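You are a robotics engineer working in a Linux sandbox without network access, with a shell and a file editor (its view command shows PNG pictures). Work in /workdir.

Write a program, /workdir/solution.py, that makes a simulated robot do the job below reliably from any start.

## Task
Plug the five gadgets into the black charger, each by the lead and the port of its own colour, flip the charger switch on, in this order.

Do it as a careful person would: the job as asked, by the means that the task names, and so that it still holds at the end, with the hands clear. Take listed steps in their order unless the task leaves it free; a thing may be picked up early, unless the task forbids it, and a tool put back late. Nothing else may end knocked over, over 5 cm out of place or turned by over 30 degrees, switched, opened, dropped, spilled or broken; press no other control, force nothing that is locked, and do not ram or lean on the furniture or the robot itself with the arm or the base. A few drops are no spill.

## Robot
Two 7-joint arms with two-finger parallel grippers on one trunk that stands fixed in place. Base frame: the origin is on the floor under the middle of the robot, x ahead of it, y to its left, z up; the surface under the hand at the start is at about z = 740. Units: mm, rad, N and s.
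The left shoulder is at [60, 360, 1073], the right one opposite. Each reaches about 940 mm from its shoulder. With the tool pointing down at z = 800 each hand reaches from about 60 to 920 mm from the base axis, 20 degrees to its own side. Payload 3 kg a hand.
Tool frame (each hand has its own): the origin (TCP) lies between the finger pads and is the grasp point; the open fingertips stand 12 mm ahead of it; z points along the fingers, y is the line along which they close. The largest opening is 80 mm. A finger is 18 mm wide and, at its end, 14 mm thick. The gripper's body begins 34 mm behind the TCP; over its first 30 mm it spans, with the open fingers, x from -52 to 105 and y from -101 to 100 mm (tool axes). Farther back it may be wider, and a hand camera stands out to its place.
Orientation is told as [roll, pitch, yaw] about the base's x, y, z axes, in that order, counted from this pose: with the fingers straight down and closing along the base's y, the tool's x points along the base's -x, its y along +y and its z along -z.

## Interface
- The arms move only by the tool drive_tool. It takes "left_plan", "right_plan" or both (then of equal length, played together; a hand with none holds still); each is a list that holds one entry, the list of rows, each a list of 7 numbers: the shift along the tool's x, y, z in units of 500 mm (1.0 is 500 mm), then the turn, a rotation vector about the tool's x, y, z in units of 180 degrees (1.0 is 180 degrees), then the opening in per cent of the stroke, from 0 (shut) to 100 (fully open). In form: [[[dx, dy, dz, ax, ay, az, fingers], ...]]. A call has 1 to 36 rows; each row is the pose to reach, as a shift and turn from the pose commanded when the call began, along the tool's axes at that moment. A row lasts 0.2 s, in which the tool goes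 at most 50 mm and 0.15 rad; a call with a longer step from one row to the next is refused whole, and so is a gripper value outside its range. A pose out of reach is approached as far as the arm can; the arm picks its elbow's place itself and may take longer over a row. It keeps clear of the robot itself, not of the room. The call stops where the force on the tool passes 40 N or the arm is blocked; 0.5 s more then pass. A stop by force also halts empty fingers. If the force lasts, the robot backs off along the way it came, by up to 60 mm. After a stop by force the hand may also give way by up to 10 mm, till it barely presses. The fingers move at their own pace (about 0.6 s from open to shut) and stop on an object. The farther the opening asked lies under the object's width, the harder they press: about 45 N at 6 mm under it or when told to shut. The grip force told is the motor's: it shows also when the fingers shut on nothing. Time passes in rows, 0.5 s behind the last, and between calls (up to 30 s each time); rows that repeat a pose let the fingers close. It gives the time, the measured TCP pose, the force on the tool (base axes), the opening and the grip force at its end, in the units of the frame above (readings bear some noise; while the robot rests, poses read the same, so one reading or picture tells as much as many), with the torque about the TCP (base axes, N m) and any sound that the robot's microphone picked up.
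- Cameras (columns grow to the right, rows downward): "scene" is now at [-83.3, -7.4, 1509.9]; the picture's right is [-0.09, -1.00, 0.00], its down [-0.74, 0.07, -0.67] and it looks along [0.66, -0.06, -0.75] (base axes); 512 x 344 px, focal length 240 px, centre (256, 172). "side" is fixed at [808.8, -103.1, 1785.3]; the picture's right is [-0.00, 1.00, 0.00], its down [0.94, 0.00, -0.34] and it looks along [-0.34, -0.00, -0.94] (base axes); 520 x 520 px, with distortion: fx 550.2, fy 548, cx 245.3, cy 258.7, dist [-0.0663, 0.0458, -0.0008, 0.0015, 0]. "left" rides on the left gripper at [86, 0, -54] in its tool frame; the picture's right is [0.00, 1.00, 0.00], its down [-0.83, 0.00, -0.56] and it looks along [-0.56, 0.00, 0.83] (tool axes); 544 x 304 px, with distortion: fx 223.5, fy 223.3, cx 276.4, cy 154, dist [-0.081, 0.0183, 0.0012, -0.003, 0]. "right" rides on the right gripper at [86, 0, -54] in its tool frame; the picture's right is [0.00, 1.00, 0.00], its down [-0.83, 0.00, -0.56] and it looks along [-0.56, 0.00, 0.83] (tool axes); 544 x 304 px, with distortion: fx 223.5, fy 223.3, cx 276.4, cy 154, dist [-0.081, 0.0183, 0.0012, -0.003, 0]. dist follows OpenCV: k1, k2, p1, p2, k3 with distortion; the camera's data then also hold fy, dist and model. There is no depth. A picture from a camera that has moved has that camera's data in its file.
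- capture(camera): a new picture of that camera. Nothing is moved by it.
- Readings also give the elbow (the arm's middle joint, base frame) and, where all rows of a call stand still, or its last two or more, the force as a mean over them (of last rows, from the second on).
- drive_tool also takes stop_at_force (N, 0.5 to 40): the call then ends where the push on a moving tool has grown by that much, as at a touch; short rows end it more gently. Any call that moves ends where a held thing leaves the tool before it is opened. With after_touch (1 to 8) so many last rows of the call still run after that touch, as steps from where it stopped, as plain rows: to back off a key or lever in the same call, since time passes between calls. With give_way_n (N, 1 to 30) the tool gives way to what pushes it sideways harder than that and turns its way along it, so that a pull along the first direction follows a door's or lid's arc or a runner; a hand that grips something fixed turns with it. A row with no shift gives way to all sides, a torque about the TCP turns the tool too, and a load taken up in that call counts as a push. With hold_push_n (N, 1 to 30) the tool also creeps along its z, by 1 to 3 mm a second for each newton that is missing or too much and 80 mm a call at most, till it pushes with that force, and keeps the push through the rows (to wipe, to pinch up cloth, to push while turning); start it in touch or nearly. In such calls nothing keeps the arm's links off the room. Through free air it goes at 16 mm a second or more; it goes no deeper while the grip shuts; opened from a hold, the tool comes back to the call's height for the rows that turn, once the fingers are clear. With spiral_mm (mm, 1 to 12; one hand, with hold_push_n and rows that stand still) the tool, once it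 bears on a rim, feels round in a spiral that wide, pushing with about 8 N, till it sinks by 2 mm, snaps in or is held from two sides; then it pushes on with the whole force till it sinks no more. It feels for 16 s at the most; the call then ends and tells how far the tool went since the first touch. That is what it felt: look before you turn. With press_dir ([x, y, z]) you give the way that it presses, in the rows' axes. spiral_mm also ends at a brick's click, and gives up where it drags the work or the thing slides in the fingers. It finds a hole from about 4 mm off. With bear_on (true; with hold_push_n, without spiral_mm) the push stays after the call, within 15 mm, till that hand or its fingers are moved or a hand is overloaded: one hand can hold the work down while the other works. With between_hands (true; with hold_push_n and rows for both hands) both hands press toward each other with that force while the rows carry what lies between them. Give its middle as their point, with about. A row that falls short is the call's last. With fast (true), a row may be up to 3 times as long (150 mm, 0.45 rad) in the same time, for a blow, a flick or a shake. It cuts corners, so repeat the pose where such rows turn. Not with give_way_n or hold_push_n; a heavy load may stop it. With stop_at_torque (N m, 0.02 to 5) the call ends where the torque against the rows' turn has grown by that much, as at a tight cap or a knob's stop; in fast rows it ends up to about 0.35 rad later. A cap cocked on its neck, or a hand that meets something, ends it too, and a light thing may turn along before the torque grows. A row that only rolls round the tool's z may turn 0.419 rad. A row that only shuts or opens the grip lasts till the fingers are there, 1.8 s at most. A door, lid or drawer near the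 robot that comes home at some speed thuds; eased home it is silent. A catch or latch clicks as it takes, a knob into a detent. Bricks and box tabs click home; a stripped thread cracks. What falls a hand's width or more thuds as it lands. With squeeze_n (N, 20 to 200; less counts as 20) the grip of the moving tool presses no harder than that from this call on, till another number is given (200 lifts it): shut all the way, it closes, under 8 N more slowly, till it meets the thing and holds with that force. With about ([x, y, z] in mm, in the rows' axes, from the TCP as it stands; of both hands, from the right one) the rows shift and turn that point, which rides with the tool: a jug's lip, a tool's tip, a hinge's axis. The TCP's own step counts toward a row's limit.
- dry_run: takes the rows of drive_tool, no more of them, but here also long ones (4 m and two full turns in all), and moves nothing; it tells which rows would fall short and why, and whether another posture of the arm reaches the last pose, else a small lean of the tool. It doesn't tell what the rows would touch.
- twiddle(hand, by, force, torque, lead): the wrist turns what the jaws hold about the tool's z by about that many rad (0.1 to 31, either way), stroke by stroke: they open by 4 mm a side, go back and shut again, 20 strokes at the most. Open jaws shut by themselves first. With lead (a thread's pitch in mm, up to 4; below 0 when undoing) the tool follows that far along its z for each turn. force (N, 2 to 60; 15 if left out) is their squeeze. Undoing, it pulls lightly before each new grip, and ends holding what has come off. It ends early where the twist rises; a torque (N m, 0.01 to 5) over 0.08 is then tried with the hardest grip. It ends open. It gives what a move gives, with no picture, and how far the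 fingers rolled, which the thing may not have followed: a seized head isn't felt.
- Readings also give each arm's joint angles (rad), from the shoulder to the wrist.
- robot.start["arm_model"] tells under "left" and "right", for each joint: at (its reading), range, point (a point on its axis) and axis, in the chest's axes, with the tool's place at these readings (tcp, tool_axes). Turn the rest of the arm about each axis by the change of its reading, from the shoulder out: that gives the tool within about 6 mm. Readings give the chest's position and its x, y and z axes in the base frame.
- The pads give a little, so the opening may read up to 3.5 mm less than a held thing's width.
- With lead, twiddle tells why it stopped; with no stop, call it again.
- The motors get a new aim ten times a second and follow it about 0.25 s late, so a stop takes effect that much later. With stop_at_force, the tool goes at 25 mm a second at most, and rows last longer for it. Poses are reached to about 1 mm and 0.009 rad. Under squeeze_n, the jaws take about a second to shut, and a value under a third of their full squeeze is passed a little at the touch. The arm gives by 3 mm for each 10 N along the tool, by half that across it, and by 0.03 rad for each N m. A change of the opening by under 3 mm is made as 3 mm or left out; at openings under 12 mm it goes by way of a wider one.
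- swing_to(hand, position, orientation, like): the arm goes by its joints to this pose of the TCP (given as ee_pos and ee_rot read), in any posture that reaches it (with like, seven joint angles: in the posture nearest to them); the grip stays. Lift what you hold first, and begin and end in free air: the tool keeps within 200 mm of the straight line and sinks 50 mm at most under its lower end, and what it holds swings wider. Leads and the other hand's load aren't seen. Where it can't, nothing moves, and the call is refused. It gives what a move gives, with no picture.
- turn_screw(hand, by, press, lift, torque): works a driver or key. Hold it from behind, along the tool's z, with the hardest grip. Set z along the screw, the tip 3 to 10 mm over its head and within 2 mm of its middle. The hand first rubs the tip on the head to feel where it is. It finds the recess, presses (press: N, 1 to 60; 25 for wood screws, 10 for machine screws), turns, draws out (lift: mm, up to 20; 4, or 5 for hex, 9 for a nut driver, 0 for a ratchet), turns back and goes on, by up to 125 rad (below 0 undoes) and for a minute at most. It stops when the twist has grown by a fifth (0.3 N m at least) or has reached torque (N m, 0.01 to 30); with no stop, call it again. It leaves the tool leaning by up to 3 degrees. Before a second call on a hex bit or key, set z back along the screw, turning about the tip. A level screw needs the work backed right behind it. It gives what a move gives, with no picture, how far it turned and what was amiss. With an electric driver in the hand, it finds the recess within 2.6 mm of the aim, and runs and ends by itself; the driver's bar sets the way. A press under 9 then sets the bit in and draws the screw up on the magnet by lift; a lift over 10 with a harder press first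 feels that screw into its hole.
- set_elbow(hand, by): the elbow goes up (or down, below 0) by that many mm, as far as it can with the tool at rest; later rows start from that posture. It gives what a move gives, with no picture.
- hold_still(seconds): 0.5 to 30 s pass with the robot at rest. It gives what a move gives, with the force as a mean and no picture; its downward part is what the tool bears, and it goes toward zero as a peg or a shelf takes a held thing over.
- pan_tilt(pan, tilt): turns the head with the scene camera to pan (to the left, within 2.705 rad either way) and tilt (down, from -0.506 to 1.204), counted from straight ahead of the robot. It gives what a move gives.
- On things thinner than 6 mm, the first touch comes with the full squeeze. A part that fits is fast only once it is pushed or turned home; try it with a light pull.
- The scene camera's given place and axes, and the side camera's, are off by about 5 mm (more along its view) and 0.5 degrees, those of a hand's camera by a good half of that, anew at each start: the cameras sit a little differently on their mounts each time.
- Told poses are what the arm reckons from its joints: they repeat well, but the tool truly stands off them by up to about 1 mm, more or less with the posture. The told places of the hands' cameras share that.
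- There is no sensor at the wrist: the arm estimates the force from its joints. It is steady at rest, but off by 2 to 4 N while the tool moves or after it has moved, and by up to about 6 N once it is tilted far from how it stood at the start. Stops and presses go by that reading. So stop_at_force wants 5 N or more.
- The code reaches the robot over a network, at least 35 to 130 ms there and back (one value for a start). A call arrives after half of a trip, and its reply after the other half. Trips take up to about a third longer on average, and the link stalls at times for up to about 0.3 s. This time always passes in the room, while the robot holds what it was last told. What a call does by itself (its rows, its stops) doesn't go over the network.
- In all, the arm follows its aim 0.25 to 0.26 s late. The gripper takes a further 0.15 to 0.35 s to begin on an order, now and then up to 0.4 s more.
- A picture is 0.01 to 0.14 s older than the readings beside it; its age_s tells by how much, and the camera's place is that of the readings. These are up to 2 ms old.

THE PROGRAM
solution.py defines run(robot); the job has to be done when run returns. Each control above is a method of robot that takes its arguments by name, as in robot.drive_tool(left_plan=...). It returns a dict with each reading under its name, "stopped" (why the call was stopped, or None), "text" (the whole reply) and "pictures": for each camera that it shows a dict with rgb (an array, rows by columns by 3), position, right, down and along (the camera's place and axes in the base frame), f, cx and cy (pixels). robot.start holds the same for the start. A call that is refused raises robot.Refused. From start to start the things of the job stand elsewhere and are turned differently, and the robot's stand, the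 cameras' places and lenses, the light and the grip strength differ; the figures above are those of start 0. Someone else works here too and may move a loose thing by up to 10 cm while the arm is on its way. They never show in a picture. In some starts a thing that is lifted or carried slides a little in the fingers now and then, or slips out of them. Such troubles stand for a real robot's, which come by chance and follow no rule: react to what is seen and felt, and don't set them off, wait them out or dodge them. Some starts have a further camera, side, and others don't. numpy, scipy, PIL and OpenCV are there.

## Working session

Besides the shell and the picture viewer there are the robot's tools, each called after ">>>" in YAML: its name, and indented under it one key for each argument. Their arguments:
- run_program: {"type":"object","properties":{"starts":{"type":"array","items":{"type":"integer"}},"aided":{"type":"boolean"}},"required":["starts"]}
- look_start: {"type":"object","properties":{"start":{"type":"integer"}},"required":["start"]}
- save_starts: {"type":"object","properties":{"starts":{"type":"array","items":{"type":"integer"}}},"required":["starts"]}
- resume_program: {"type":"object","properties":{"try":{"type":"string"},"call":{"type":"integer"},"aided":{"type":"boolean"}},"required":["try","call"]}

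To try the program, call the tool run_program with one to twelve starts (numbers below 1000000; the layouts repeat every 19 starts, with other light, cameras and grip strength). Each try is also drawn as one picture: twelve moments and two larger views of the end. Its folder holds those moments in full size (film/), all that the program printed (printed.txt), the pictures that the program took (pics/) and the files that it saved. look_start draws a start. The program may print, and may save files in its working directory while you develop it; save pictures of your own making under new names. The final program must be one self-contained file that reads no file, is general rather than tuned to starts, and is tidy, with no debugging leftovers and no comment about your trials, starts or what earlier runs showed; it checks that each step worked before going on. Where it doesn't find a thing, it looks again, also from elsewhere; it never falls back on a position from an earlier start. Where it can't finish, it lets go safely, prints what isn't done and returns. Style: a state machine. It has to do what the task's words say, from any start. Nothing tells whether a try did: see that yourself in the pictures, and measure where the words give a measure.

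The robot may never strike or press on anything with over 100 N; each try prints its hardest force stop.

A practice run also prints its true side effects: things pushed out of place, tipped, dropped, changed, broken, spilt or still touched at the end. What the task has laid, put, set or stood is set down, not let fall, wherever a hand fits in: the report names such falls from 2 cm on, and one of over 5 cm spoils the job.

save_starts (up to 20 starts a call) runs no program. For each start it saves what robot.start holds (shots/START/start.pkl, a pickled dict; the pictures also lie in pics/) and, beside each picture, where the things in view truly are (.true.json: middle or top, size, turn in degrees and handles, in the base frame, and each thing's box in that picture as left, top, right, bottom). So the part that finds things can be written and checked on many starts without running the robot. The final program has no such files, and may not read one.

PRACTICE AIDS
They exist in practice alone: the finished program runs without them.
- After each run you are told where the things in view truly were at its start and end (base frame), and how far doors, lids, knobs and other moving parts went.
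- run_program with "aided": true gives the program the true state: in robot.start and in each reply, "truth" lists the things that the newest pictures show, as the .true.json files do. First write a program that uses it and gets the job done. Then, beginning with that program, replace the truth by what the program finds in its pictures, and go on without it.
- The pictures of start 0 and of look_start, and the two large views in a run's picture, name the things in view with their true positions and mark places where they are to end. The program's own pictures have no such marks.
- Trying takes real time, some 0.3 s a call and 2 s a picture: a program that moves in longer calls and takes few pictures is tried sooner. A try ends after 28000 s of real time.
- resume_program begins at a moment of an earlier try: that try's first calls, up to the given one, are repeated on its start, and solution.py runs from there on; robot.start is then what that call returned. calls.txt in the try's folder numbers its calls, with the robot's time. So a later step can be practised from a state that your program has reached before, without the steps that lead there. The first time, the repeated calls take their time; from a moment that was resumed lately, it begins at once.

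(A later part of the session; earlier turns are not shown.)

```bash
cd /workdir && sed -n 331,620p src/i_job.py
```

```text
                return held
        return False

    # ---- states: plugging in

    def next_port(self, colour):
        return next((port for port in PORTS
                     if port.colour == colour and port not in self.room.plugged), None)

    def choose(self):
        """Look over the table and choose the next plug; of two, the left one for the left port.
        A lead is finished before the next is begun, unless it gives much trouble."""
        room, plan, self.subject = self.room, self.plan, "leads"
        ports = [port for port in map(self.next_port, room.queue) if port]
        if self.unsorted:
            return self.sort
        if self.one_is_loose():
            return self.inspect
        if not ports:
            return self.switch
        port = min(ports, key=lambda port: self.setbacks[port.colour] // 7)
        colour = port.colour
        if not room.anchors(colour):
            self.work_with(plan.nearer_first(room.lane(colour).shifted(HALF_LEAD[colour]).origin)[0])
        for arm in sorted(self.arms, key=lambda arm: arm is not self.arm):
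            self.work_with(arm)
            if plugs := room.loose_plugs(self.overview(), colour):
                break
        if self.unbacked():
            return self.arrange
        if not plugs:
            return self.setback(colour, f"No {colour} plug shows.", partial(self.tow, port, None))
        if (not room.anchors(colour) and self.times_laid[colour, "middle"] < 3
                and all(room.charger.to_local(plug.origin)[1] > 200 for plug in plugs)):
            return partial(self.fetch, colour, plugs)
        options = []
        for plug in plugs:
            cost = (45 * (not plan.lies_free(plug)) + plug.shifted(-80).distance(room.frame(port))
                    + 150 * any(plug.to_local(other.origin)[1] > 10 for other in plugs))
            for arm in filter(partial(plan.plug_sights, plug=plug), plan.nearer_first(plug.origin)):
                cost_of_arm = 90 * self.setbacks[port, arm] + 20 * (arm is not self.arm)
                if plan.firm_grasp(arm, plug, port):
                    options.append((cost + cost_of_arm, plug, arm))
                elif any(plan.can_take(arm, grasp, plug) for grasp in ANY_GRASPS):
                    options.append((cost + cost_of_arm + 60, plug, arm))
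            options.append((cost + 1000, plug, None))
        _, plug, arm = min(options, key=lambda option: option[0])
        if arm is None:
            return self.setback(colour, f"A {colour} plug is hard to get at.",
                                partial(self.tow, port, plug))
        return partial(self.pick, port, plug, arm)

    def fetch(self, colour, plugs):
        """Bring a lead from the left to the middle. From there neither plug has to be carried
        over the other's cord, which would twist it."""
        self.subject = colour
        self.times_laid[colour, "middle"] += 1
        self.hoist(partial(self.plan.lane_hoists, colour=colour, plugs=plugs,
                           lane=self.plan.middle_lane(self.arm, colour)))
        return self.choose

    def sight_table(self, frame, again=False):
        """Look at a place on the table from close by; if again, then from elsewhere."""
        poses = self.plan.plug_sights(self.arm, frame)
        view = self.look_from(*poses[len(poses) // 4:] * again, *poses, opening=PLUG_OPENING)
        self.room.chart_leads([view])
        return view

    def pinch(self, grasp, frame):
        """Feel for the table and shut the fingers just over it. Returns how much higher than
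        expected they came down; if that is on something thick, they stay open."""
        arm = self.arm
        self.go(grasp.pose(frame).moved(50 * UP))
        pose = arm.wound(grasp.pose(frame))
        floor = pose.z - grasp.lift
        self.move(replace(pose, z=floor + 15), step=15)
        arm.move(replace(pose, z=floor - 2.5), step=1.5, rest=2, stop_at_force=10)
        high = arm.measured.z - floor
        if high < 7.5:
            self.resting_height = floor + (high + 0.7 if high > 2.5 else high + grasp.lift)
            arm.move(replace(pose, z=self.resting_height), step=5)
            arm.grip(0)
        return high

    def tow(self, port, plug):
        """Bring a plug that doesn't show, or that the fingers can't get at, into the open by its
        cord."""
        self.subject = colour = port.colour
        turn = max(self.setbacks[colour] - 1, 0)
        end = plug.origin if plug else self.plan.hiding_place(colour, turn)
        if end is not None:
            self.hoist(partial(self.plan.end_hoists, port=port, end=end, turn=turn))
        return self.choose

    def pick(self, port, plug, arm):
        """Take up a plug: for its port if it lies free and this hand gets there, else to lay it
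        down where that is so."""
        plan, colour, self.subject = self.plan, port.colour, (port, arm)
        self.work_with(arm)
        for again in (False, True):
            if found := self.room.plugs_in(self.sight_table(plug, again), colour, plug.origin, 60):
                break
        else:
            return self.setback(colour, f"The {colour} plug isn't where it was.", self.choose)
        plug = min((frame for _, frame in found), key=plug.distance)
        free = plan.lies_free(plug)
        firm = not self.unsorted and free and plan.firm_grasp(arm, plug, port)
        if self.times_laid[port] > (4 if firm else 2):
            del self.times_laid[port]
            return self.setback(colour, f"The {colour} plug won't lie free.", partial(self.tow, port, plug))
        grasps = itertools.chain([firm] if firm else [], plan.loose_grasps(arm, plug))
        grasp = next((grasp for grasp in itertools.islice(grasps, 8)
                      if arm.reaches(arm.wound(grasp.pose(plug)))), None)
        if grasp is None:
            return self.setback(colour, f"The fingers have no room at the {colour} plug.",
                                partial(self.tow, port, plug))
        high = self.pinch(grasp, plug)
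        if not 8 < arm.width < (17 if free else 13):
            self.let_go()
            return self.setback(colour, f"The fingers didn't get the {colour} plug alone.",
                                partial(self.tow, port, plug) if self.setbacks[colour] % 2 else self.choose)
        self.move(arm.aim.moved(45 * UP), step=15)
        if grasp is firm and high < 2 and 10 < arm.width < 12:
            return partial(self.insert, port, grasp)
        return partial(self.lay, port, plug, replace(grasp, skew=0))

    def lay(self, port, plug, grasp):
        """Lay the held plug on a clear place, with its lead trailing behind it."""
        arm, plan = self.arm, self.plan
        place = plan.resting_place(arm, grasp, plug, port)
        if place is None:
            self.let_go()
            return self.setback(port.colour, f"There is no place to lay the {port.colour} plug.",
                                partial(self.tow, port, plug))
        self.go(grasp.pose(place.shifted(-LAYING_RUN)).moved(35 * UP), step=25)
        self.move(arm.wound(grasp.pose(place)).moved(12 * UP), step=15)
        self.let_go()
        if self.unsorted:
            return self.sort
        self.times_laid[port] += 1
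        taker = min(plan.nearer_first(self.room.frame(port).origin), key=lambda taker: (
            not plan.firm_grasp(taker, place, port), self.setbacks[port, taker]))
        return partial(self.pick, port, place, taker)

    def sight_port(self, port, lean):
        """The frame of a port, from its ring as the hand with the plug sees it, or None."""
        room, frame, views = self.room, self.room.frame(port), []
        places = SOCKETS - room.sockets[port.colour] if port.on_charger else [0]
        for point in PORT_SIGHTS:
            views.append(self.look_from(Pose.at(frame.to_base(point), frame.yaw, lean), step=25))
            if not port.on_charger and len(views) == 1:
                seen = room.fit_gadget(views, port.colour, frame) > 0.3
                if not (seen and room.is_backed(port.colour)):
                    return None
                frame = replace(room.frame(port), yaw=room.charger.yaw)
            if fit := fit_rings(views, frame, places, port.on_charger, (2, 3, 1, 0.01)):
                return fit
        return None

    def push_home(self, line):
        """Push the held plug ever harder along a line. True once it is heard to snap in."""
        arm, forward, snaps = self.arm, heading(line.yaw), self.sounds["snap"]
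        for lead in (3.5, 6, 8.5, 10, 11.5):
            depth = arm.press(line, forward, lead, limit=7)
            if self.sounds["snap"] > snaps or -arm.force @ forward > 31 or depth >= 7:
                break
        arm.move(line.moved((depth + 0.5) * forward), step=2)
        return self.sounds["snap"] > snaps

    def insert(self, port, grasp):
        """Put the held plug into its port, push it home, and see that it stays there."""
        arm, room = self.arm, self.room
        frame = self.sight_port(port, grasp.lean)
        if frame is None:
            self.go(grasp.pose(room.frame(port).shifted(-150)).moved(45 * UP), step=25)
            raise Trouble(f"The ring of {port} isn't where it was.")
        forward, side = heading(frame.yaw), heading(frame.yaw + 90)
        home = arm.wound(grasp.pose(seat_in(frame)))
        for left, up in ((0, 0), (0, 2.5), (0, -2.5), (2.5, 0), (-2.5, 0)):
            line = home.moved(left * side + up * UP)
            self.move(line.moved(-(PIN + 6) * forward), step=10, rest=1)
            arm.reckon()
            self.move(line.moved(-(PIN + 1) * forward), step=2)
            if self.push_home(line):
                break
        else:
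            self.move(home.moved(-40 * forward), home.moved(-70 * forward + 20 * UP), step=10)
            return self.setback(port.colour, f"The plug doesn't go into {port}.",
                                partial(self.lay, port, room.frame(port).shifted(-100), grasp))
        self.resting_height = None
        room.plugged.add(port)
        self.homes[port] = arm, arm.aim
        self.let_go()
        self.check_port(port)
        return self.choose

    def check_port(self, port):
        """See whether a plug is in its port, from further places if need be."""
        shares = []
        for v in (25, -25, 0):
            if v < 0 and not port.on_charger:
                self.sight_gadget(port.colour)
            frame = self.room.frame(port)
            poses = [Pose.at(frame.to_base([u, v, z]), frame.yaw, lean)
                     for u, z, lean in ((-50, 130, 0), (-60, 190, 0), (-80, 130, 15), (-90, 250, 0))]
            view = self.look_from(*self.plan.fitting(self.arm, poses, PLUG_OPENING), opening=PLUG_OPENING)
            if (share := self.room.plug_share(view, port)) is not None:
                shares.append(share)
                if share > 0.6:
                    return
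        if shares:
            self.room.plugged.discard(port)
            self.setback(port.colour, f"There is no plug in {port}.", None)

    def one_is_loose(self):
        """Whether the sounds tell of fewer plugs that are fast than are taken to be in."""
        return self.sounds["snap"] - self.sounds["pop"] < len(self.room.plugged)

    def inspect(self):
        """Look for the plug that was heard to pop out."""
        room, self.subject = self.room, "ports"
        for port in reversed(self.homes):
            if port in room.plugged and self.one_is_loose():
                self.work_with(self.plan.nearer_first(room.frame(port).origin)[0])
                self.check_port(port)
        return self.reseat

    def reseat(self):
        """Push the plugs home again, the latest first, till the loose one snaps in."""
        self.subject = "ports"
        for port, (arm, home) in reversed(self.homes.items()):
            if port in self.room.plugged and self.one_is_loose():
                self.work_with(arm)
                self.go(home.moved(-45 * home.rotation[:, 2]), opening=PLUG_OPENING)
                if arm.move(home.moved(-3 * heading(home.yaw)), step=4, stop_at_force=10):
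                    arm.grip(0)
                    self.push_home(home)
                self.let_go()
        if self.one_is_loose():
            self.sounds["pop"] -= 1
            return self.setback("ports", "No loose plug is found.", self.choose)
        return self.choose

    # ---- states: switching on

    def switch(self):
        """Press the switch's far end ever harder till it clicks, and then on to its stop; after a
        setback, in another way."""
        presses, self.subject = self.plan.switch_presses(), "switch"
        if not presses:
            raise Trouble("There is no room for the hand at the switch.")
        arm, pose = presses[self.setbacks["switch"] % len(presses)]
        self.work_with(arm)
        self.go(pose.moved(30 * UP), opening=0)
        pose, clicks = arm.wound(pose), self.sounds["click"]
        self.move(pose.moved(4 * UP), step=8)
        for lead in (3, 6, 8.5, 10.5, 12):
            clicked = self.sounds["click"] > clicks
            arm.press(pose, -UP, lead, limit=9)
            if clicked or arm.force[2] > 32:
                break
        self.move(pose.moved(30 * UP), step=10)
        return self.confirm

    def confirm(self):
        """See that the charger's lamp is lit."""
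        charger = self.room.charger
        poses = [Pose.at(charger.to_base([u, -40, z]), charger.yaw, lean)
                 for u, z, lean in ((-20, 230, 0), (-60, 130, 10), (-70, 230, 10))]
        self.switched_on = any(self.room.lamp_lit(self.look_from(*poses[first:], opening=80))
                               for first in (0, 1))
        if not self.switched_on:
            return self.setback("switch", "The charger's lamp isn't lit.", self.switch)
        return self.inspect if self.one_is_loose() else None

    def finish(self):
        """Let go, take the hands away and tell what isn't done."""
        try:
            if self.resting_height is not None:
                self.let_go()
            self.park()
        except (Trouble, self.robot.Refused) as trouble:
            print(trouble)
        undone = [f"{port} has no plug in it" for port in PORTS if port not in self.room.plugged]
        undone += ["the charger isn't switched on"] * (not self.switched_on)
        print("Not done: " + "; ".join(undone) + "." if undone else "All is plugged in and on.")


def run(robot):
    Job(robot).run()
```

```bash
cd /workdir && cat tl.py vw.py top.py t62.py; cat mk.sh; ls runs | tail -20; ls runs/024_start1051
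```

```text
import sys,glob,pickle,numpy as np
def find(r): return sorted(glob.glob(f'runs/*{r}'))[-1]
def tl(r,a=0,b=99999):
    L=pickle.load(open(find(r)+'/log.pkl','rb')); 
    print(' | '.join(f"{s['n']} {s['note'].replace(' port of the charger','C').replace(' gadget','G').replace('the ','').replace(', 740','').replace(', ',',')}" for s in L['extra'] if a<=s['n']<=b and s['note'].strip() not in('arrange','choose'))[:int(sys.argv[4]) if len(sys.argv)>4 else 2500], 'wall',round(L['extra'][-1]['wall']))
def calls(r,a,b):
    L=pickle.load(open(find(r)+'/log.pkl','rb'))
    for n,name,kw,o in L['calls']:
        if a<=n<=b:
            if name=='drive_tool':
                h='left' if 'left_plan' in kw else 'right'; rows=kw[h+'_plan'][0]
                print(n,h[0],len(rows),o[h+'_ee_pos'],np.degrees(o[h+'_ee_rot']).round(1),'F',o[h+'_contact_force'],'w',o[h+'_grip_width'],(o['stopped'] or '')[:75])
            elif name=='dry_run' and 'fall short' in o['text']: print(n,o['text'][:200])
            elif name=='capture': print(n,'cap')
if __name__=='__main__':
    if sys.argv[1]=='c': calls(sys.argv[2],int(sys.argv[3]),int(sys.argv[4]))
    else: tl(sys.argv[1],*map(int,sys.argv[2:4]))
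# vw.py run n-list|a-b [cols] [scale] : logged views, upright
from dev import *
from tl import find
import sys
def sel(spec):
    r=[tuple(map(int,p.split('-'))) for p in spec.split(',')]
    return lambda i,x: any(p[0]<=x['n']<=p[-1] for p in r)
def state_room(L,n):
    s=[s for s in L['extra'] if s['n']<=n and 'gadgets' in s][-1]; R=Room()
    R.charger=s['charger'] and Frame(*s['charger']); R.gadgets={c:Frame(*f) for c,f in s['gadgets'].items()}; R.plugged={Port(*p) for p in s['plugged']}; R.sockets=s.get('sockets') or dict(pink=76,yellow=38,blue=0,red=-38,green=-76)
    return R
def lab(v,im=None):
    im=(bgr(v) if im is None else im)[::-1,::-1].copy(); cv2.putText(im,f'{v.n} {v.note[:44]}',(3,im.shape[0]-8),0,0.5,(0,255,255),1); return im
if __name__=='__main__':
    L=loadlog(find(sys.argv[1]),only=sel(sys.argv[2]))
    mont([lab(v) for v in L['V']],'v/a.png',int(sys.argv[3]) if len(sys.argv)>3 else 3,float(sys.argv[4]) if len(sys.argv)>4 else 0.8); print(len(L['V']))
# top.py run ranges [cols]: rectified top views of the overview looks, with what was done next
from vw import *
def ortho(views,C,s=2.4,u=(-380,60),v=(-520,660),z=4):
    pts=C.to_base(grid(np.arange(u[1],u[0],-s),np.arange(v[1],v[0],-s),[z])[:,:,0]); im=np.zeros(pts.shape); best=np.full(pts.shape[:2],1e9)
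    for w in views:
        d=np.linalg.norm((pts-w.origin)[...,:2],axis=2)+1e4*(w.sample(w.clear,pts)<0.9); m=d<best; best[m]=d[m]; im[m]=w.sample(w.rgb,pts)[m]
    im=im*170/np.median(im)
    return im.clip(0,255).astype(np.uint8)[...,::-1].copy()
def short(n):
    w=n.split(); return w[0][:2]+'.'+w[1] if w[0] in('shelve','fetch') else w[0][:3]+'.'+w[2][0]+('C' if 'charger' in n else 'G')+(w[-1][0].upper() if w[0]=='pick' else '') if w[0] in('pick','lay','insert','tow') else '!' if w[0]=='!!' else w[0][:4]
if __name__=='__main__':
    f=sel(sys.argv[2]); L=loadlog(find(sys.argv[1]),only=lambda i,x:f(i,x) and x['note'].startswith(('choose','sort'))); ims=[]
    S=L['extra']; st=[s['n'] for s in S if s['note'].startswith(('choose','sort'))]; G={}
    for v in L['V']: G.setdefault(max(n for n in st if n<v.n),[]).append(v)
    for n,vs in G.items():
        im=ortho(vs,state_room(L,n).charger); nx=min([k for k in st if k>n]+[1e9])
        cv2.putText(im,str(n)+' '+' '.join(short(s['note']) for s in S if n<s['n']<=nx and not s['note'].startswith(('choose','sort'))),(3,im.shape[0]-6),0,0.45,(0,0,255),1); ims.append(im)
    mont(ims,'v/a.png',int(sys.argv[3]) if len(sys.argv)>3 else 4,1.0); print(len(ims))
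import sys,glob,pickle,re
for d in sorted(sum([glob.glob(f'runs/{r}_*') for r in sys.argv[1:]],[])):
    try: L=pickle.load(open(d+'/log.pkl','rb'))
    except Exception as e: print(d,'no log'); continue
    S=L['extra']; order=[]
    for s in S:
        w=s['note'].split()
        if w and w[0]=='insert' and w[2] not in order: order.append(w[2])
    tr=[]
    for s in S:
        n=s['note']
        if n.startswith('!!'):
            c=re.search('red|pink|blue|green|yellow',n); c=c.group(0)[0] if c else ''
            k=next((b for a,b in (('alone','alone'),('hard to','hard'),("won't lie",'lie'),('stopped','STOP'),("isn't where",'where'),('No ','none'),('no room','room'),('no place','place'),('slide','slide'),("doesn't go",'go'),('no plug','noplug')) if a in n),n[3:25])
            tr.append(f"{s['n']}{c}.{k}")
    print(d[5:],''.join(c[0] for c in order),S[-1]['n'],'lay',sum(s['note'].startswith('lay') for s in S),'tow',sum(s['note'].startswith('tow') for s in S),' '.join(tr))
#!/bin/bash
# mk.sh [stop condition]: dev build with logging
cd /workdir; ./build.sh
python - "$1" <<'P'
import sys
s=open('d2.py').read().replace('#HOOK',open('hook.py').read()).replace('#STOP',sys.argv[1] or 'False')
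open('solution.py','w').write(open('core.py').read()+s)
P
python -c "import ast;ast.parse(open('solution.py').read())"
022_start1043
022_start1044
023_start1037
023_start1038
023_start1045
023_start1046
023_start1047
023_start1048
024_start1049
024_start1050
024_start1051
024_start1052
024_start1053
024_start1054
024_start1055
024_start1056
024_start1057
024_start1058
024_start1059
024_start1060
calls.txt
film
film.png
log.pkl
pics
printed.txt
solution.py
```

View /workdir/runs/024_start1051/film.png

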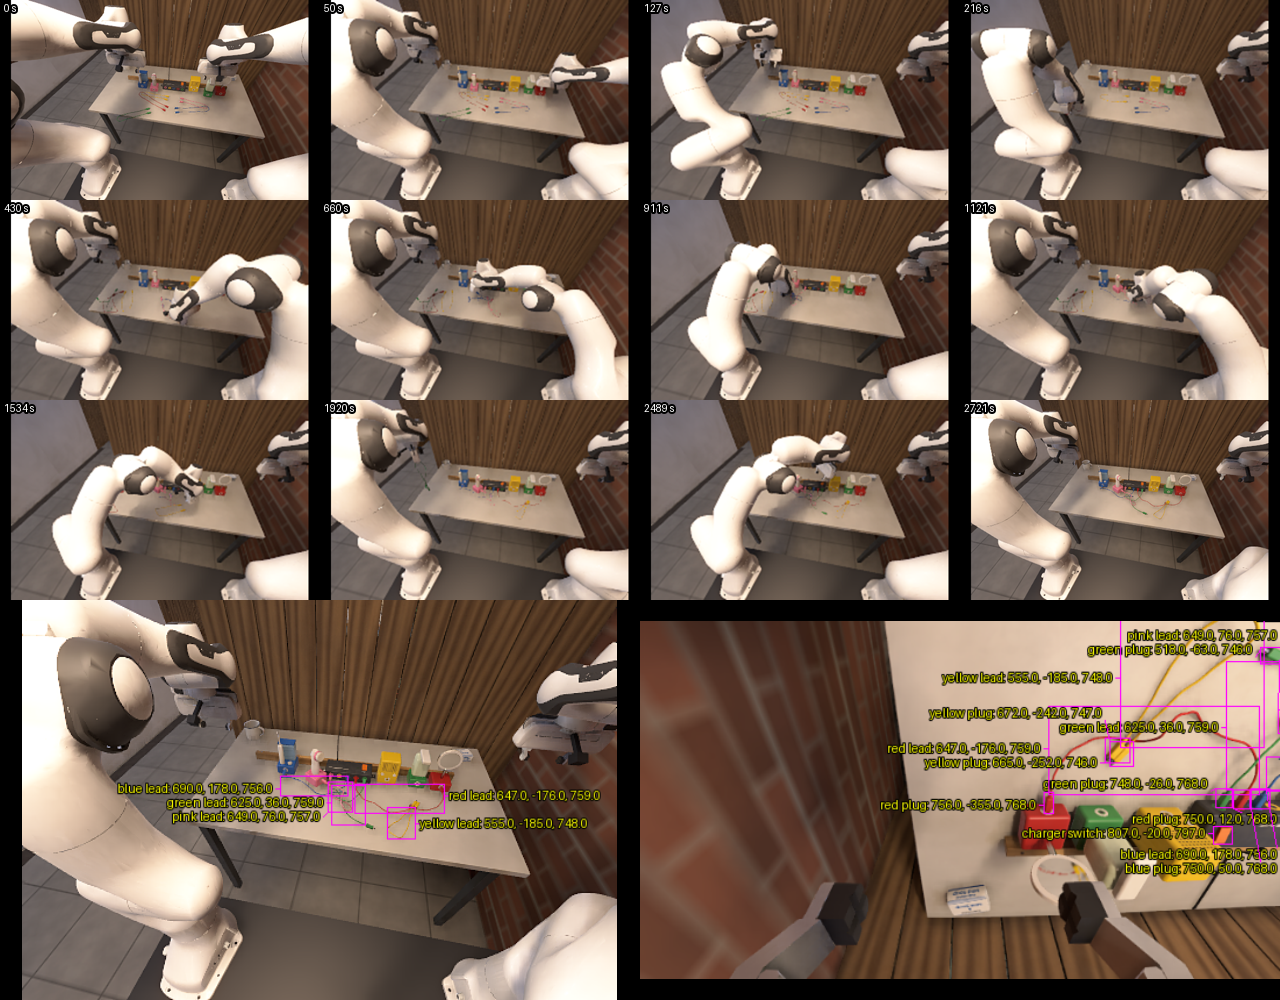

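```bash
cd /workdir && python tl.py 024_start1051 380 900 3500; python top.py 024_start1051 380-900 4
```

```text
387 lay blueG [549,160,-75] [15,0,0,-3,1,0] | 393 sort  | 399 shelve blue 2 | 399 pick blueG [700,185,49] right | 417 lay blueG [700,185,49] [15,-10,0,-3,1,0] | 423 sort  | 429 shelve blue 2 | 429 pick blueG [619,235,12] right | 442 lay blueG [618,234,12] [15,0,0,4,1,0] | 448 sort  | 462 pick pinkG [631,114,40] left | 473 lay pinkG [632,115,41] [15,0,0,4,4,0] | 479 pick pinkG [668,304,55] left | 492 insert pinkG [24,0,0,-5,1,0] | 525 pick pinkC [641,52,-81] left | 536 insert pinkC [24,0,0,-5,1,0] | 566 pick blueG [586,266,28] left | 579 lay blueG [587,266,27] [15,0,0,4,1,0] | 585 pick blueG [683,334,30] left | 598 insert blueG [24,0,0,-5,1,0] | 625 pick blueC [714,238,0] left | 638 lay blueC [714,239,1] [15,0,0,-10,4,0] | 644 pick blueC [653,49,-55] left | 653 !! The fingers didn't get blue plug alone. | 659 pick blueC [650,67,-75] left | 661 !! The left hand was stopped on its way. | 661 recover  | 662 survey  | 690 !! The pinkG can't be brought to batten. | 690 survey  | 724 pick blueC [651,58,-68] right | 735 lay blueC [654,55,-72] [15,0,0,4,4,0] | 741 pick blueC [653,-41,-55] right | 747 !! The blue plug isn't where it was. | 753 pick blueC [647,36,-78] right | 765 lay blueC [647,36,-79] [15,0,0,4,1,0] | 771 pick blueC [653,-41,-55] right | 777 !! The blue plug isn't where it was. | 783 pick blueC [654,35,-72] right | 786 !! The blue plug won't lie free. | 786 tow blueC [653,37,-74] | 805 pick blueC [654,34,-65] right | 816 insert blueC [24,0,0,-5,1,0] | 848 fetch yellow 2 | 872 pick yellowC [596,-17,-77] left | 883 lay yellowC [593,-17,-76] [15,0,0,-3,1,0] | 886 !! There is no place to lay yellow plug. | 886 tow yellowC [593,-17,-76] | 892 pick yellowC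 [596,-18,-75] left wall 5763
15
```

View /workdir/v/a.png

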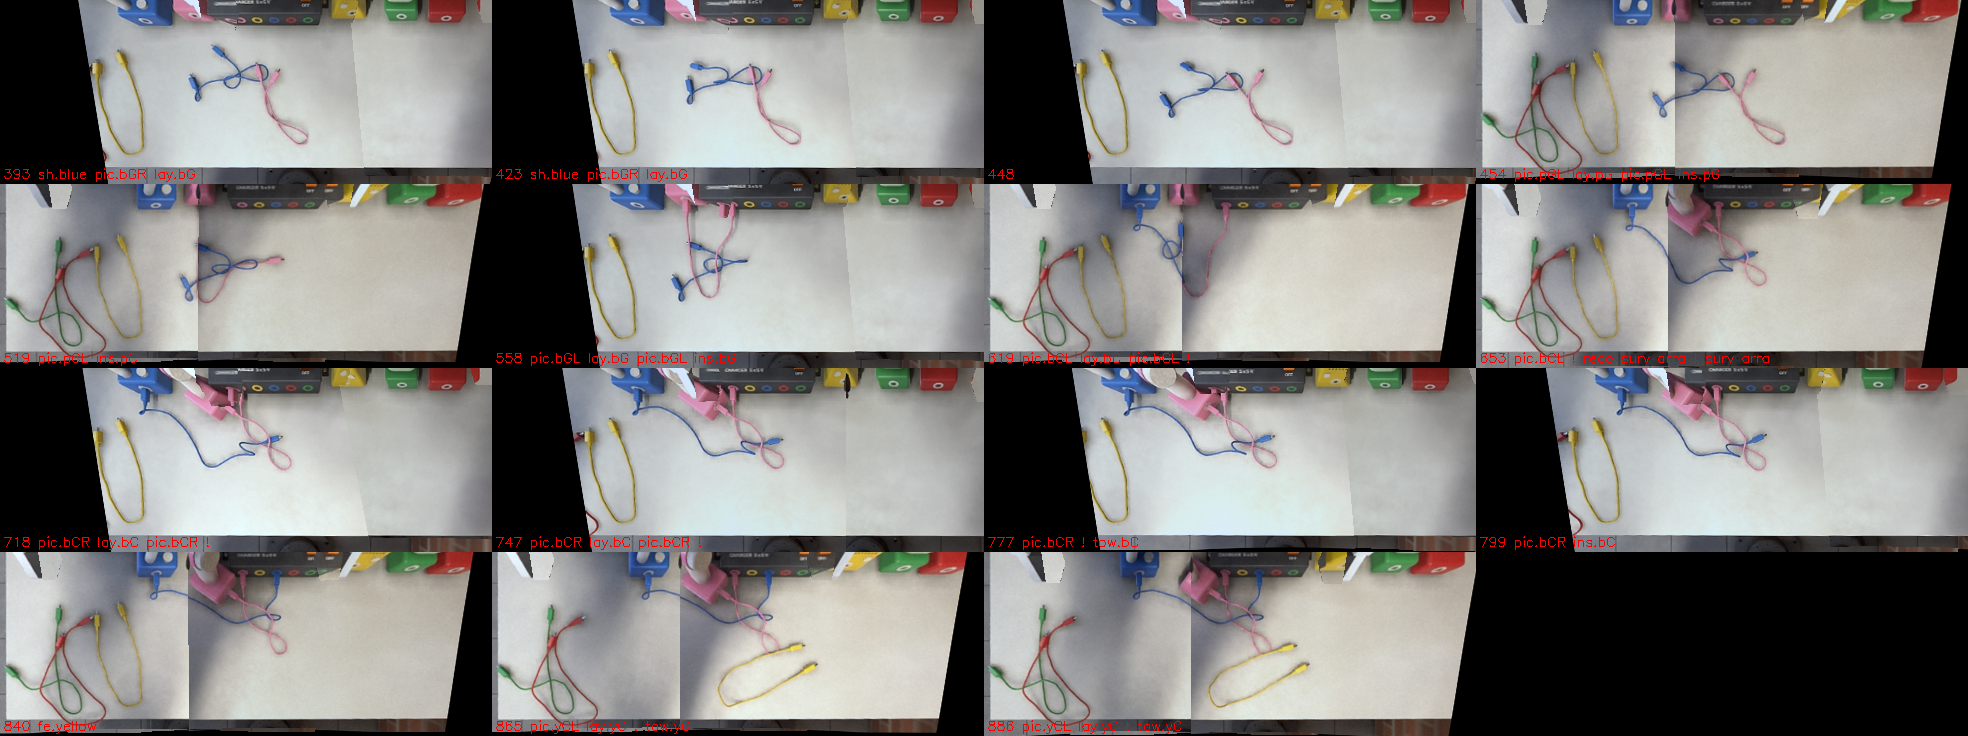

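```bash
cd /workdir && python tl.py 024_start1051 100 393 3500; python top.py 024_start1051 100-392 4
```

```text
101 sort  | 107 shelve green 2 | 124 sort  | 133 shelve red 2 | 150 sort  | 156 shelve yellow 2 | 172 sort  | 178 shelve red 2 | 178 pick redC [690,289,88] left | 189 lay redC [693,288,87] [0,-10,0,-3,1,0] | 195 sort  | 201 shelve red 2 | 201 pick redC [642,98,-25] left | 212 lay redC [642,98,-23] [15,0,0,-3,1,0] | 218 sort  | 224 shelve red 2 | 242 sort  | 248 sort  | 256 shelve pink 2 | 272 sort  | 278 shelve blue 1 | 278 pick blueG [552,29,-161] right | 290 lay blueG [552,29,-160] [28,0,0,-10,4,0] | 296 sort  | 302 shelve blue 2 | 302 pick blueG [574,60,-159] right | 314 lay blueG [574,59,-155] [15,0,0,4,1,0] | 321 sort  | 327 shelve blue 2 | 327 pick blueG [659,47,121] right | 338 lay blueG [659,46,122] [0,0,0,4,4,0] | 344 sort  | 350 shelve pink 2 | 368 sort  | 375 shelve blue 2 | 375 pick blueG [549,160,-74] right | 387 lay blueG [549,160,-75] [15,0,0,-3,1,0] | 393 sort  wall 5763
13
```

View /workdir/v/a.png

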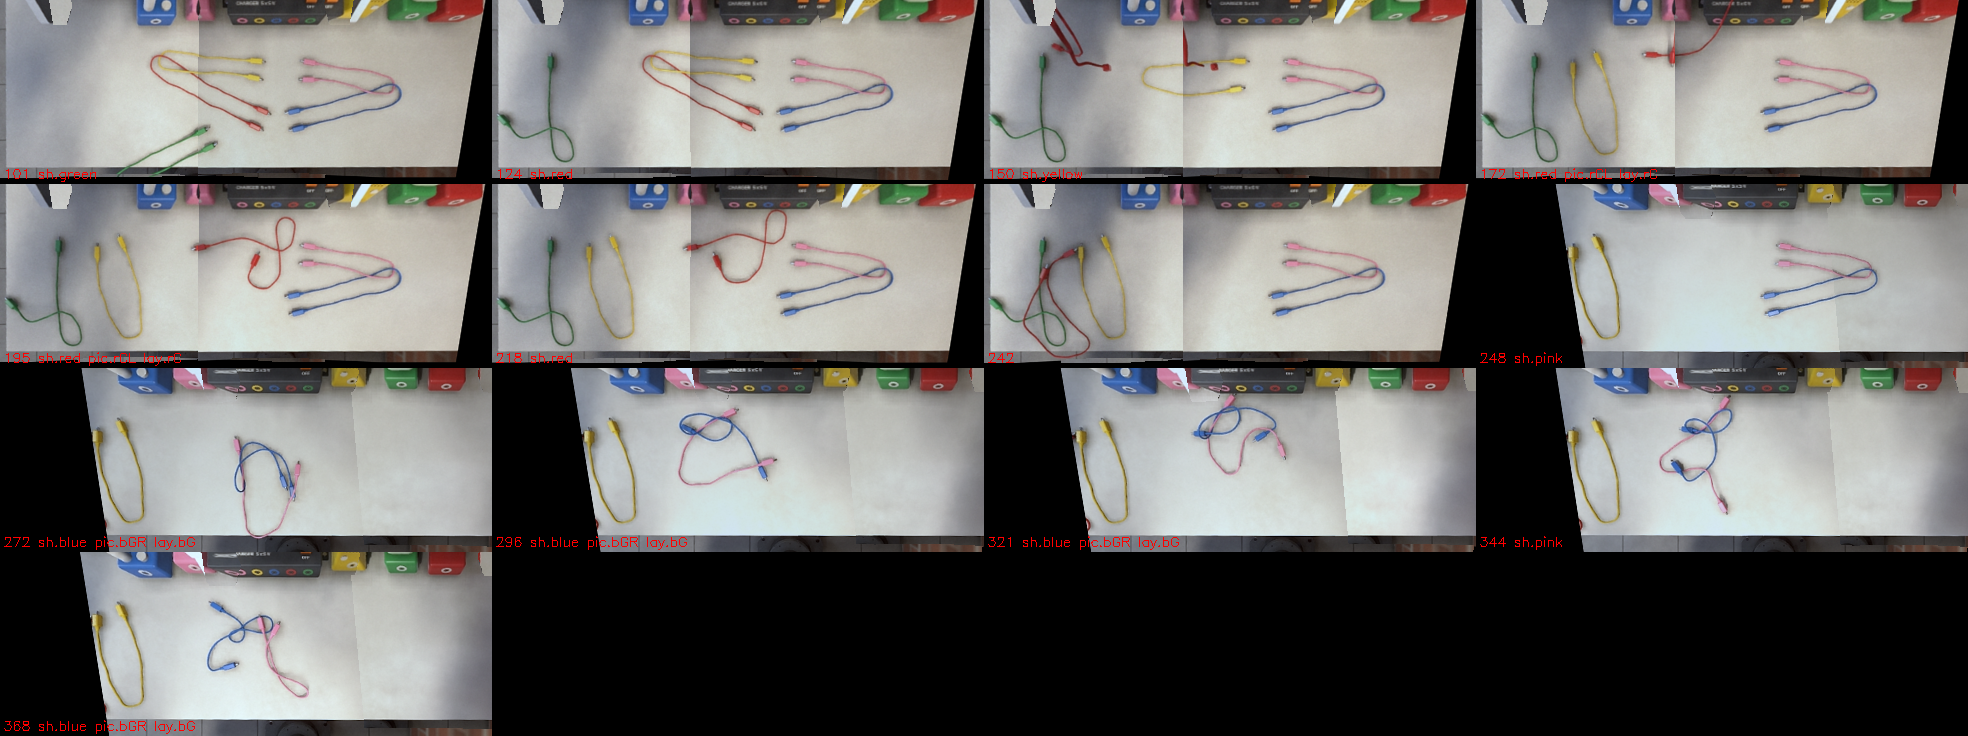

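```bash
cd /workdir && python t62.py 024; echo; python tl.py c 024_start1051 133 152; echo; python tl.py 024_start1049 150 300; python tl.py c 024_start1049 212 222; echo; grep -n -i "stop" runs/024_start1057/calls.txt | cut -c1-160 | grep -v stop_at | head
```

```text
024_start1049 pbygr 1087 lay 7 tow 0 220.STOP 1087.All is plugged in and 
024_start1050 pbgyr 854 lay 3 tow 0 88y.The yellow gadget met  854.All is plugged in and 
024_start1051 pbrg 1626 lay 22 tow 19 653b.alone 661.STOP 690p.The pink gadget can't  747b.where 777b.where 786b.lie 886y.place 906y.place 926y.place 946y.place 966y.place 986y.place 1006y.place 1218.STOP 1274g.alone 1298g.alone 1335g.alone 1360g.alone 1397g.alone 1422g.alone 1459g.alone 1472y.room 1483y.room 1494y.room 1505y.room 1516y.room 1527y.room 1538y.room 1561g.alone 1598g.alone 1623g.alone 1626y.noplug
024_start1052 pbryg 769 lay 0 tow 0 769.All is plugged in and 
024_start1053 pbygr 972 lay 5 tow 1 315b.room 846r.alone 972.All is plugged in and 
024_start1054 pbyrg 979 lay 3 tow 2 60p.slide 143p.slide 154p.The pink gadget met so 579y.room 618y.alone 979.All is plugged in and 
024_start1055 pbryg 917 lay 7 tow 0 917.All is plugged in and 
024_start1056 pbrgy 824 lay 3 tow 0 824.All is plugged in and 
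024_start1057 pbgry 810 lay 1 tow 0 810.All is plugged in and 
024_start1058 pbgyr 996 lay 6 tow 2 68p.slide 518g.room 814y.lie 996.All is plugged in and 
024_start1059 pbrgy 880 lay 3 tow 0 246r.where 880.All is plugged in and 
024_start1060 pbygr 1131 lay 3 tow 3 276.STOP 817.STOP 907r.hard 926r.hard 937.STOP 983r.none 995.STOP 1131.All is plugged in and 

133 cap
135 l 16 [628.6, 333.8, 820.7] [ 0.   4.9 75. ] F [1.3, -0.9, 1.3] w 23.7 
136 cap
139 l 4 [620.4, 294.3, 802.2] [ 0.   0.1 74.9] F [0.4, -0.6, 0.8] w 23.7 
140 l 3 [619.9, 293.4, 767.7] [ 0.   0.2 74.9] F [0.4, -0.8, -0.2] w 23.7 
141 l 14 [620.7, 293.2, 751.8] [ 0.   0.1 75. ] F [0.4, 1.6, 5.4] w 23.7 
142 l 1 [620.6, 293.3, 751.8] [ 0.   0.2 74.9] F [-0.3, 0.9, 1.9] w 23.7 
143 l 6 [620.6, 293.3, 752.0] [ 0.   0.2 74.9] F [-0.2, 1.2, 2.2] w 1.2 
144 l 22 [559.0, 136.6, 1166.4] [ 0.   0.1 74.9] F [1.2, -0.1, -0.6] w 1.2 
145 l 22 [729.0, 501.2, 1197.0] [-0.1  0.1 95.9] F [-0.2, 0.5, 1.1] w 1.2 
146 l 6 [746.9, 541.1, 1196.4] [-0.1  0.  97.8] F [0.8, -1.2, -0.4] w 1.2 
147 l 22 [525.7, 510.2, 974.9] [ 0.2 -0.1 97.8] F [2.0, -3.3, 0.1] w 1.2 
148 l 15 [462.3, 501.6, 767.8] [ 0.2 -0.2 97.9] F [1.8, 0.6, 0.2] w 1.2 
149 l 6 [462.3, 501.4, 767.9] [ 0.2 -0.1 97.9] F [0.5, 0.9, 0.2] w 80.0 
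150 l 3 [462.1, 500.8, 812.9] [ 0.2 -0.2 97.8] F [0.0, -2.8, 1.0] w 80.0 
152 l 19 [658.1, 389.5, 1030.3] [ 0.  27.1 -0.1] F [0.9, -2.6, -0.8] w 80.0 

153 shelve red 2 | 169 sort  | 178 shelve green 2 | 178 pick greenC [316,-7,-71] left | 189 lay greenC [317,-7,-71] [15,0,0,-3,1,0] | 195 sort  | 204 shelve yellow 2 | 220 !! The left hand was stopped on its way. | 220 recover  | 223 survey  | 252 sort  | 260 shelve yellow 2 | 275 pick yellowC [518,457,8] left | 289 lay yellowC [519,457,7] [15,0,0,-3,1,0] | 295 sort  wall 3837
213 l 6 [410.1, 255.2, 804.5] [  0.1 -15.   15.1] F [0.8, 0.8, 0.2] w 23.6 
214 l 3 [410.4, 255.5, 768.5] [  0.  -15.   15.1] F [-0.4, -0.5, 0.9] w 23.6 
215 l 14 [410.0, 255.4, 754.4] [  0.1 -15.   15.1] F [-0.7, -0.8, 0.4] w 23.6 stopped in row 13 (left hand): the force on the tool passed its limit at 40
216 l 1 [410.1, 255.3, 754.0] [  0.  -15.   15.1] F [-0.3, -0.6, 1.0] w 23.6 
217 l 6 [410.1, 255.3, 754.0] [  0.  -15.   15.1] F [-0.1, -0.7, 0.7] w 2.0 
218 l 22 [509.2, 154.7, 1056.0] [ -0.1 -15.1  31.6] F [-0.6, -1.3, 0.9] w 2.0 
219 l 20 [578.5, 489.0, 1056.0] [ -0.1 -15.   97.8] F [-1.2, -0.1, 0.5] w 2.0 
220 l 22 [375.2, 459.1, 897.4] [  0.4 -14.5  97.7] F [-0.6, 0.2, 0.8] w 2.0 
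221 l 22 [376.2, 460.4, 866.8] [  1.2 -13.6  97.1] F [-1.1, 0.4, 0.8] w 2.0 
222 l 6 [376.3, 460.5, 866.8] [  1.2 -13.6  97.1] F [-1.1, 0.5, 0.8] w 24.0 
```

```bash
cd /workdir && python tl.py 024_start1060 230 330; python tl.py c 024_start1060 270 278; python tl.py 024_start1060 760 1131; python tl.py c 024_start1060 810 819;  python tl.py c 024_start1060 932 938; python tl.py c 024_start1060 990 996
```

```text
236 shelve pink 2 | 253 sort  | 262 shelve blue 2 | 276 !! The right hand was stopped on its way. | 276 recover  | 279 survey  | 310 sort  | 324 pick pinkG [480,55,-15] left wall 4221
270 r 14 [459.8, -452.2, 752.1] [ 0.   0.1 30. ] F [-0.1, 0.6, -0.8] w 23.8 stopped in row 14 (right hand): the force on the tool changed by as much as
271 r 1 [460.7, -452.2, 752.3] [ 0.   0.1 30. ] F [-1.1, 0.6, -2.2] w 23.8 
272 r 6 [460.7, -452.2, 752.2] [ 0.   0.1 30. ] F [-1.0, 0.7, -2.2] w 1.5 
273 r 22 [432.7, -210.1, 1087.2] [-0.1 -0.1 22.9] F [0.8, 0.2, -1.6] w 1.5 
274 r 13 [520.4, -72.9, 1087.5] [  0.1   0.1 -41.8] F [-1.4, 1.8, -0.7] w 1.5 
275 r 22 [356.5, -254.5, 899.4] [  0.2   0.  -41.8] F [1.3, -0.2, -1.8] w 1.5 
276 r 10 [330.8, -282.9, 824.0] [  0.1   0.  -41.8] F [0.7, -1.0, -0.7] w 1.5 
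277 r 18 [330.7, -283.3, 821.4] [  0.1   0.  -41.8] F [-1.2, -0.6, -0.2] w 1.5 
278 r 6 [330.7, -283.4, 821.4] [  0.1   0.  -41.8] F [-1.1, -0.6, -0.3] w 23.6 
765 pick redC [427,56,-88] left | 776 lay redC [427,54,-91] [15,0,0,4,4,0] | 782 pick redC [504,-45,-55] right | 796 insert redC [24,0,0,-5,1,0] | 817 !! The right hand was stopped on its way. | 817 recover  | 820 survey  | 858 pick redC [368,15,-63] left | 870 insert redC [24,0,0,-5,1,0] | 907 !! A red plug is hard to get at. | 907 tow redG [592,-52,-18] | 926 !! A red plug is hard to get at. | 926 tow redG [589,-57,-30] | 937 !! The left hand was stopped on its way. | 937 recover  | 941 survey  | 983 !! No red plug shows. | 983 tow redG None | 995 !! The left hand was stopped on its way. | 995 recover  | 1000 survey  | 1035 pick redG [452,-126,51] right | 1046 lay redG [454,-123,52] [15,0,0,-3,4,0] | 1053 pick redG [520,-360,-30] right | 1069 lay redG [512,-342,-19] [15,0,0,-3,4,0] | 1075 pick redG [460,-285,55] right | 1087 insert redG [24,0,0,-5,1,0] | 1109 switch  | 1126 confirm  | 1131 !! All is plugged in and on. wall 4221
810 r 2 [583.5, -37.5, 778.5] [ -0.1 -23.6   0.3] F [-18.2, -2.4, 2.2] w 11.2 
811 r 3 [584.0, -37.3, 778.6] [ -0.2 -23.5   0.3] F [-25.6, -4.7, 4.5] w 11.2 
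812 r 2 [584.4, -37.3, 778.6] [ -0.3 -23.5   0.3] F [-27.7, -5.0, 4.0] w 11.2 
813 r 2 [584.4, -37.3, 778.6] [ -0.3 -23.5   0.3] F [-27.7, -5.1, 4.1] w 11.2 
814 r 2 [584.8, -37.3, 778.6] [ -0.3 -23.5   0.3] F [-30.2, -5.4, 3.8] w 11.2 
815 r 2 [584.8, -37.3, 778.6] [ -0.3 -23.4   0.3] F [-31.0, -5.8, 4.0] w 11.2 
816 r 5 [584.7, -37.3, 778.3] [  0.  -23.9   0.1] F [-6.4, -1.6, -0.8] w 11.2 
817 r 3 [583.5, -37.6, 778.4] [  0.3 -24.1   0.1] F [-5.9, -1.7, 0.0] w 11.2 stopped in row 3 (right hand): the force on the tool changed by as much as 
818 r 6 [583.1, -37.5, 777.1] [  0.4 -24.3  -0.2] F [-0.3, 0.5, -3.3] w 11.2 stopped in row 3 (right hand): the force on the tool changed by as much as 
819 r 6 [584.1, -37.4, 778.1] [  0.4 -24.3  -0.2] F [-1.9, 2.2, -2.4] w 24.1 
932 l 8 [425.8, 15.0, 804.6] [  0.2 -15.1 -30.1] F [0.0, -1.4, 2.2] w 24.1 
933 l 3 [425.7, 14.7, 769.1] [ -0.2 -15.2 -30.1] F [0.2, -2.3, 3.3] w 24.1 
934 l 14 [425.9, 15.1, 754.0] [  0.  -15.2 -30.1] F [-1.7, 1.8, 10.2] w 24.1 
935 l 1 [425.9, 15.2, 754.0] [ -0.1 -15.2 -30.1] F [0.1, 0.0, 2.9] w 24.1 
936 l 6 [425.9, 15.1, 754.0] [ -0.2 -15.2 -30.1] F [0.0, -0.1, 3.1] w 1.5 
937 l 22 [557.3, -42.4, 931.0] [ -0.1 -14.1 -30. ] F [-2.5, 3.1, -8.6] w 1.5 stopped in row 13 (left hand): the force on the tool changed by as much as 
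938 l 22 [556.7, -42.7, 847.6] [ -0.1 -14.4 -30. ] F [-1.1, -0.1, 3.2] w 1.5 
990 l 3 [447.6, 18.0, 766.7] [   0.     0.  -105.3] F [-1.1, -1.6, 1.8] w 24.1 
991 l 14 [448.4, 17.5, 752.4] [   0.     0.  -105.3] F [1.6, 0.1, 5.5] w 24.1 
992 l 1 [448.4, 17.5, 752.4] [   0.     0.  -105.3] F [0.7, -1.1, 1.2] w 24.1 
993 l 6 [448.4, 17.3, 753.1] [   0.     0.  -105.3] F [0.3, -0.5, 0.5] w 2.1 
994 l 22 [476.8, -170.7, 951.0] [ 0.000e+00 -1.000e-01 -1.774e+02] F [-1.6, 1.7, 1.6] w 2.1 
995 l 12 [449.1, -296.7, 938.7] [ -0.9  -1.4 131.3] F [3.5, 6.4, -3.8] w 2.1 stopped in row 8 (left hand): the force on the tool changed by as much as w
996 l 22 [447.2, -300.8, 855.9] [ -0.6  -1.  131. ] F [0.3, -0.3, 2.7] w 2.1 
```

```bash
cd /workdir && python vw.py 024_start1051 133-180 3 1.0; python tl.py c 024_start1060 794 812
```

```text
7
794 r 1 [496.7, -34.8, 755.5] [  0.  -23.9 -54.8] F [0.2, 1.0, 0.4] w 23.9 
795 r 6 [496.6, -34.8, 755.5] [  0.  -23.9 -54.8] F [0.1, 1.0, 0.4] w 11.2 
796 r 3 [496.5, -34.9, 800.2] [  0.  -23.9 -54.7] F [0.3, 1.3, -0.9] w 11.2 
798 r 10 [544.7, -37.5, 870.1] [ -0.2 -24.2   0.3] F [-3.8, -0.8, -1.9] w 11.2 
799 cap
801 r 6 [563.8, -37.9, 805.5] [ -0.2 -24.2   0.3] F [-1.9, 2.1, -0.8] w 11.2 
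802 cap
803 r 5 [574.9, -37.7, 778.0] [  0.3 -24.2   0. ] F [-0.6, 0.4, -0.1] w 11.2 
804 r 3 [579.4, -37.4, 778.2] [  0.3 -24.1   0.1] F [-2.2, 0.7, -2.5] w 11.2 
805 r 3 [581.2, -37.4, 778.5] [  0.2 -24.1   0.1] F [-5.8, -0.6, -0.7] w 11.2 
806 r 2 [582.6, -37.3, 778.6] [  0.  -23.8   0.1] F [-9.0, -1.1, 1.8] w 11.2 
807 r 2 [583.1, -37.4, 778.6] [  0.  -23.7   0.2] F [-11.9, -0.8, 0.2] w 11.2 
808 r 2 [583.1, -37.4, 778.6] [  0.  -23.7   0.2] F [-11.9, -0.8, 0.1] w 11.2 
809 r 3 [583.5, -37.5, 778.5] [ -0.1 -23.6   0.3] F [-18.2, -2.3, 2.1] w 11.2 
810 r 2 [583.5, -37.5, 778.5] [ -0.1 -23.6   0.3] F [-18.2, -2.4, 2.2] w 11.2 
811 r 3 [584.0, -37.3, 778.6] [ -0.2 -23.5   0.3] F [-25.6, -4.7, 4.5] w 11.2 
812 r 2 [584.4, -37.3, 778.6] [ -0.3 -23.5   0.3] F [-27.7, -5.0, 4.0] w 11.2 
```

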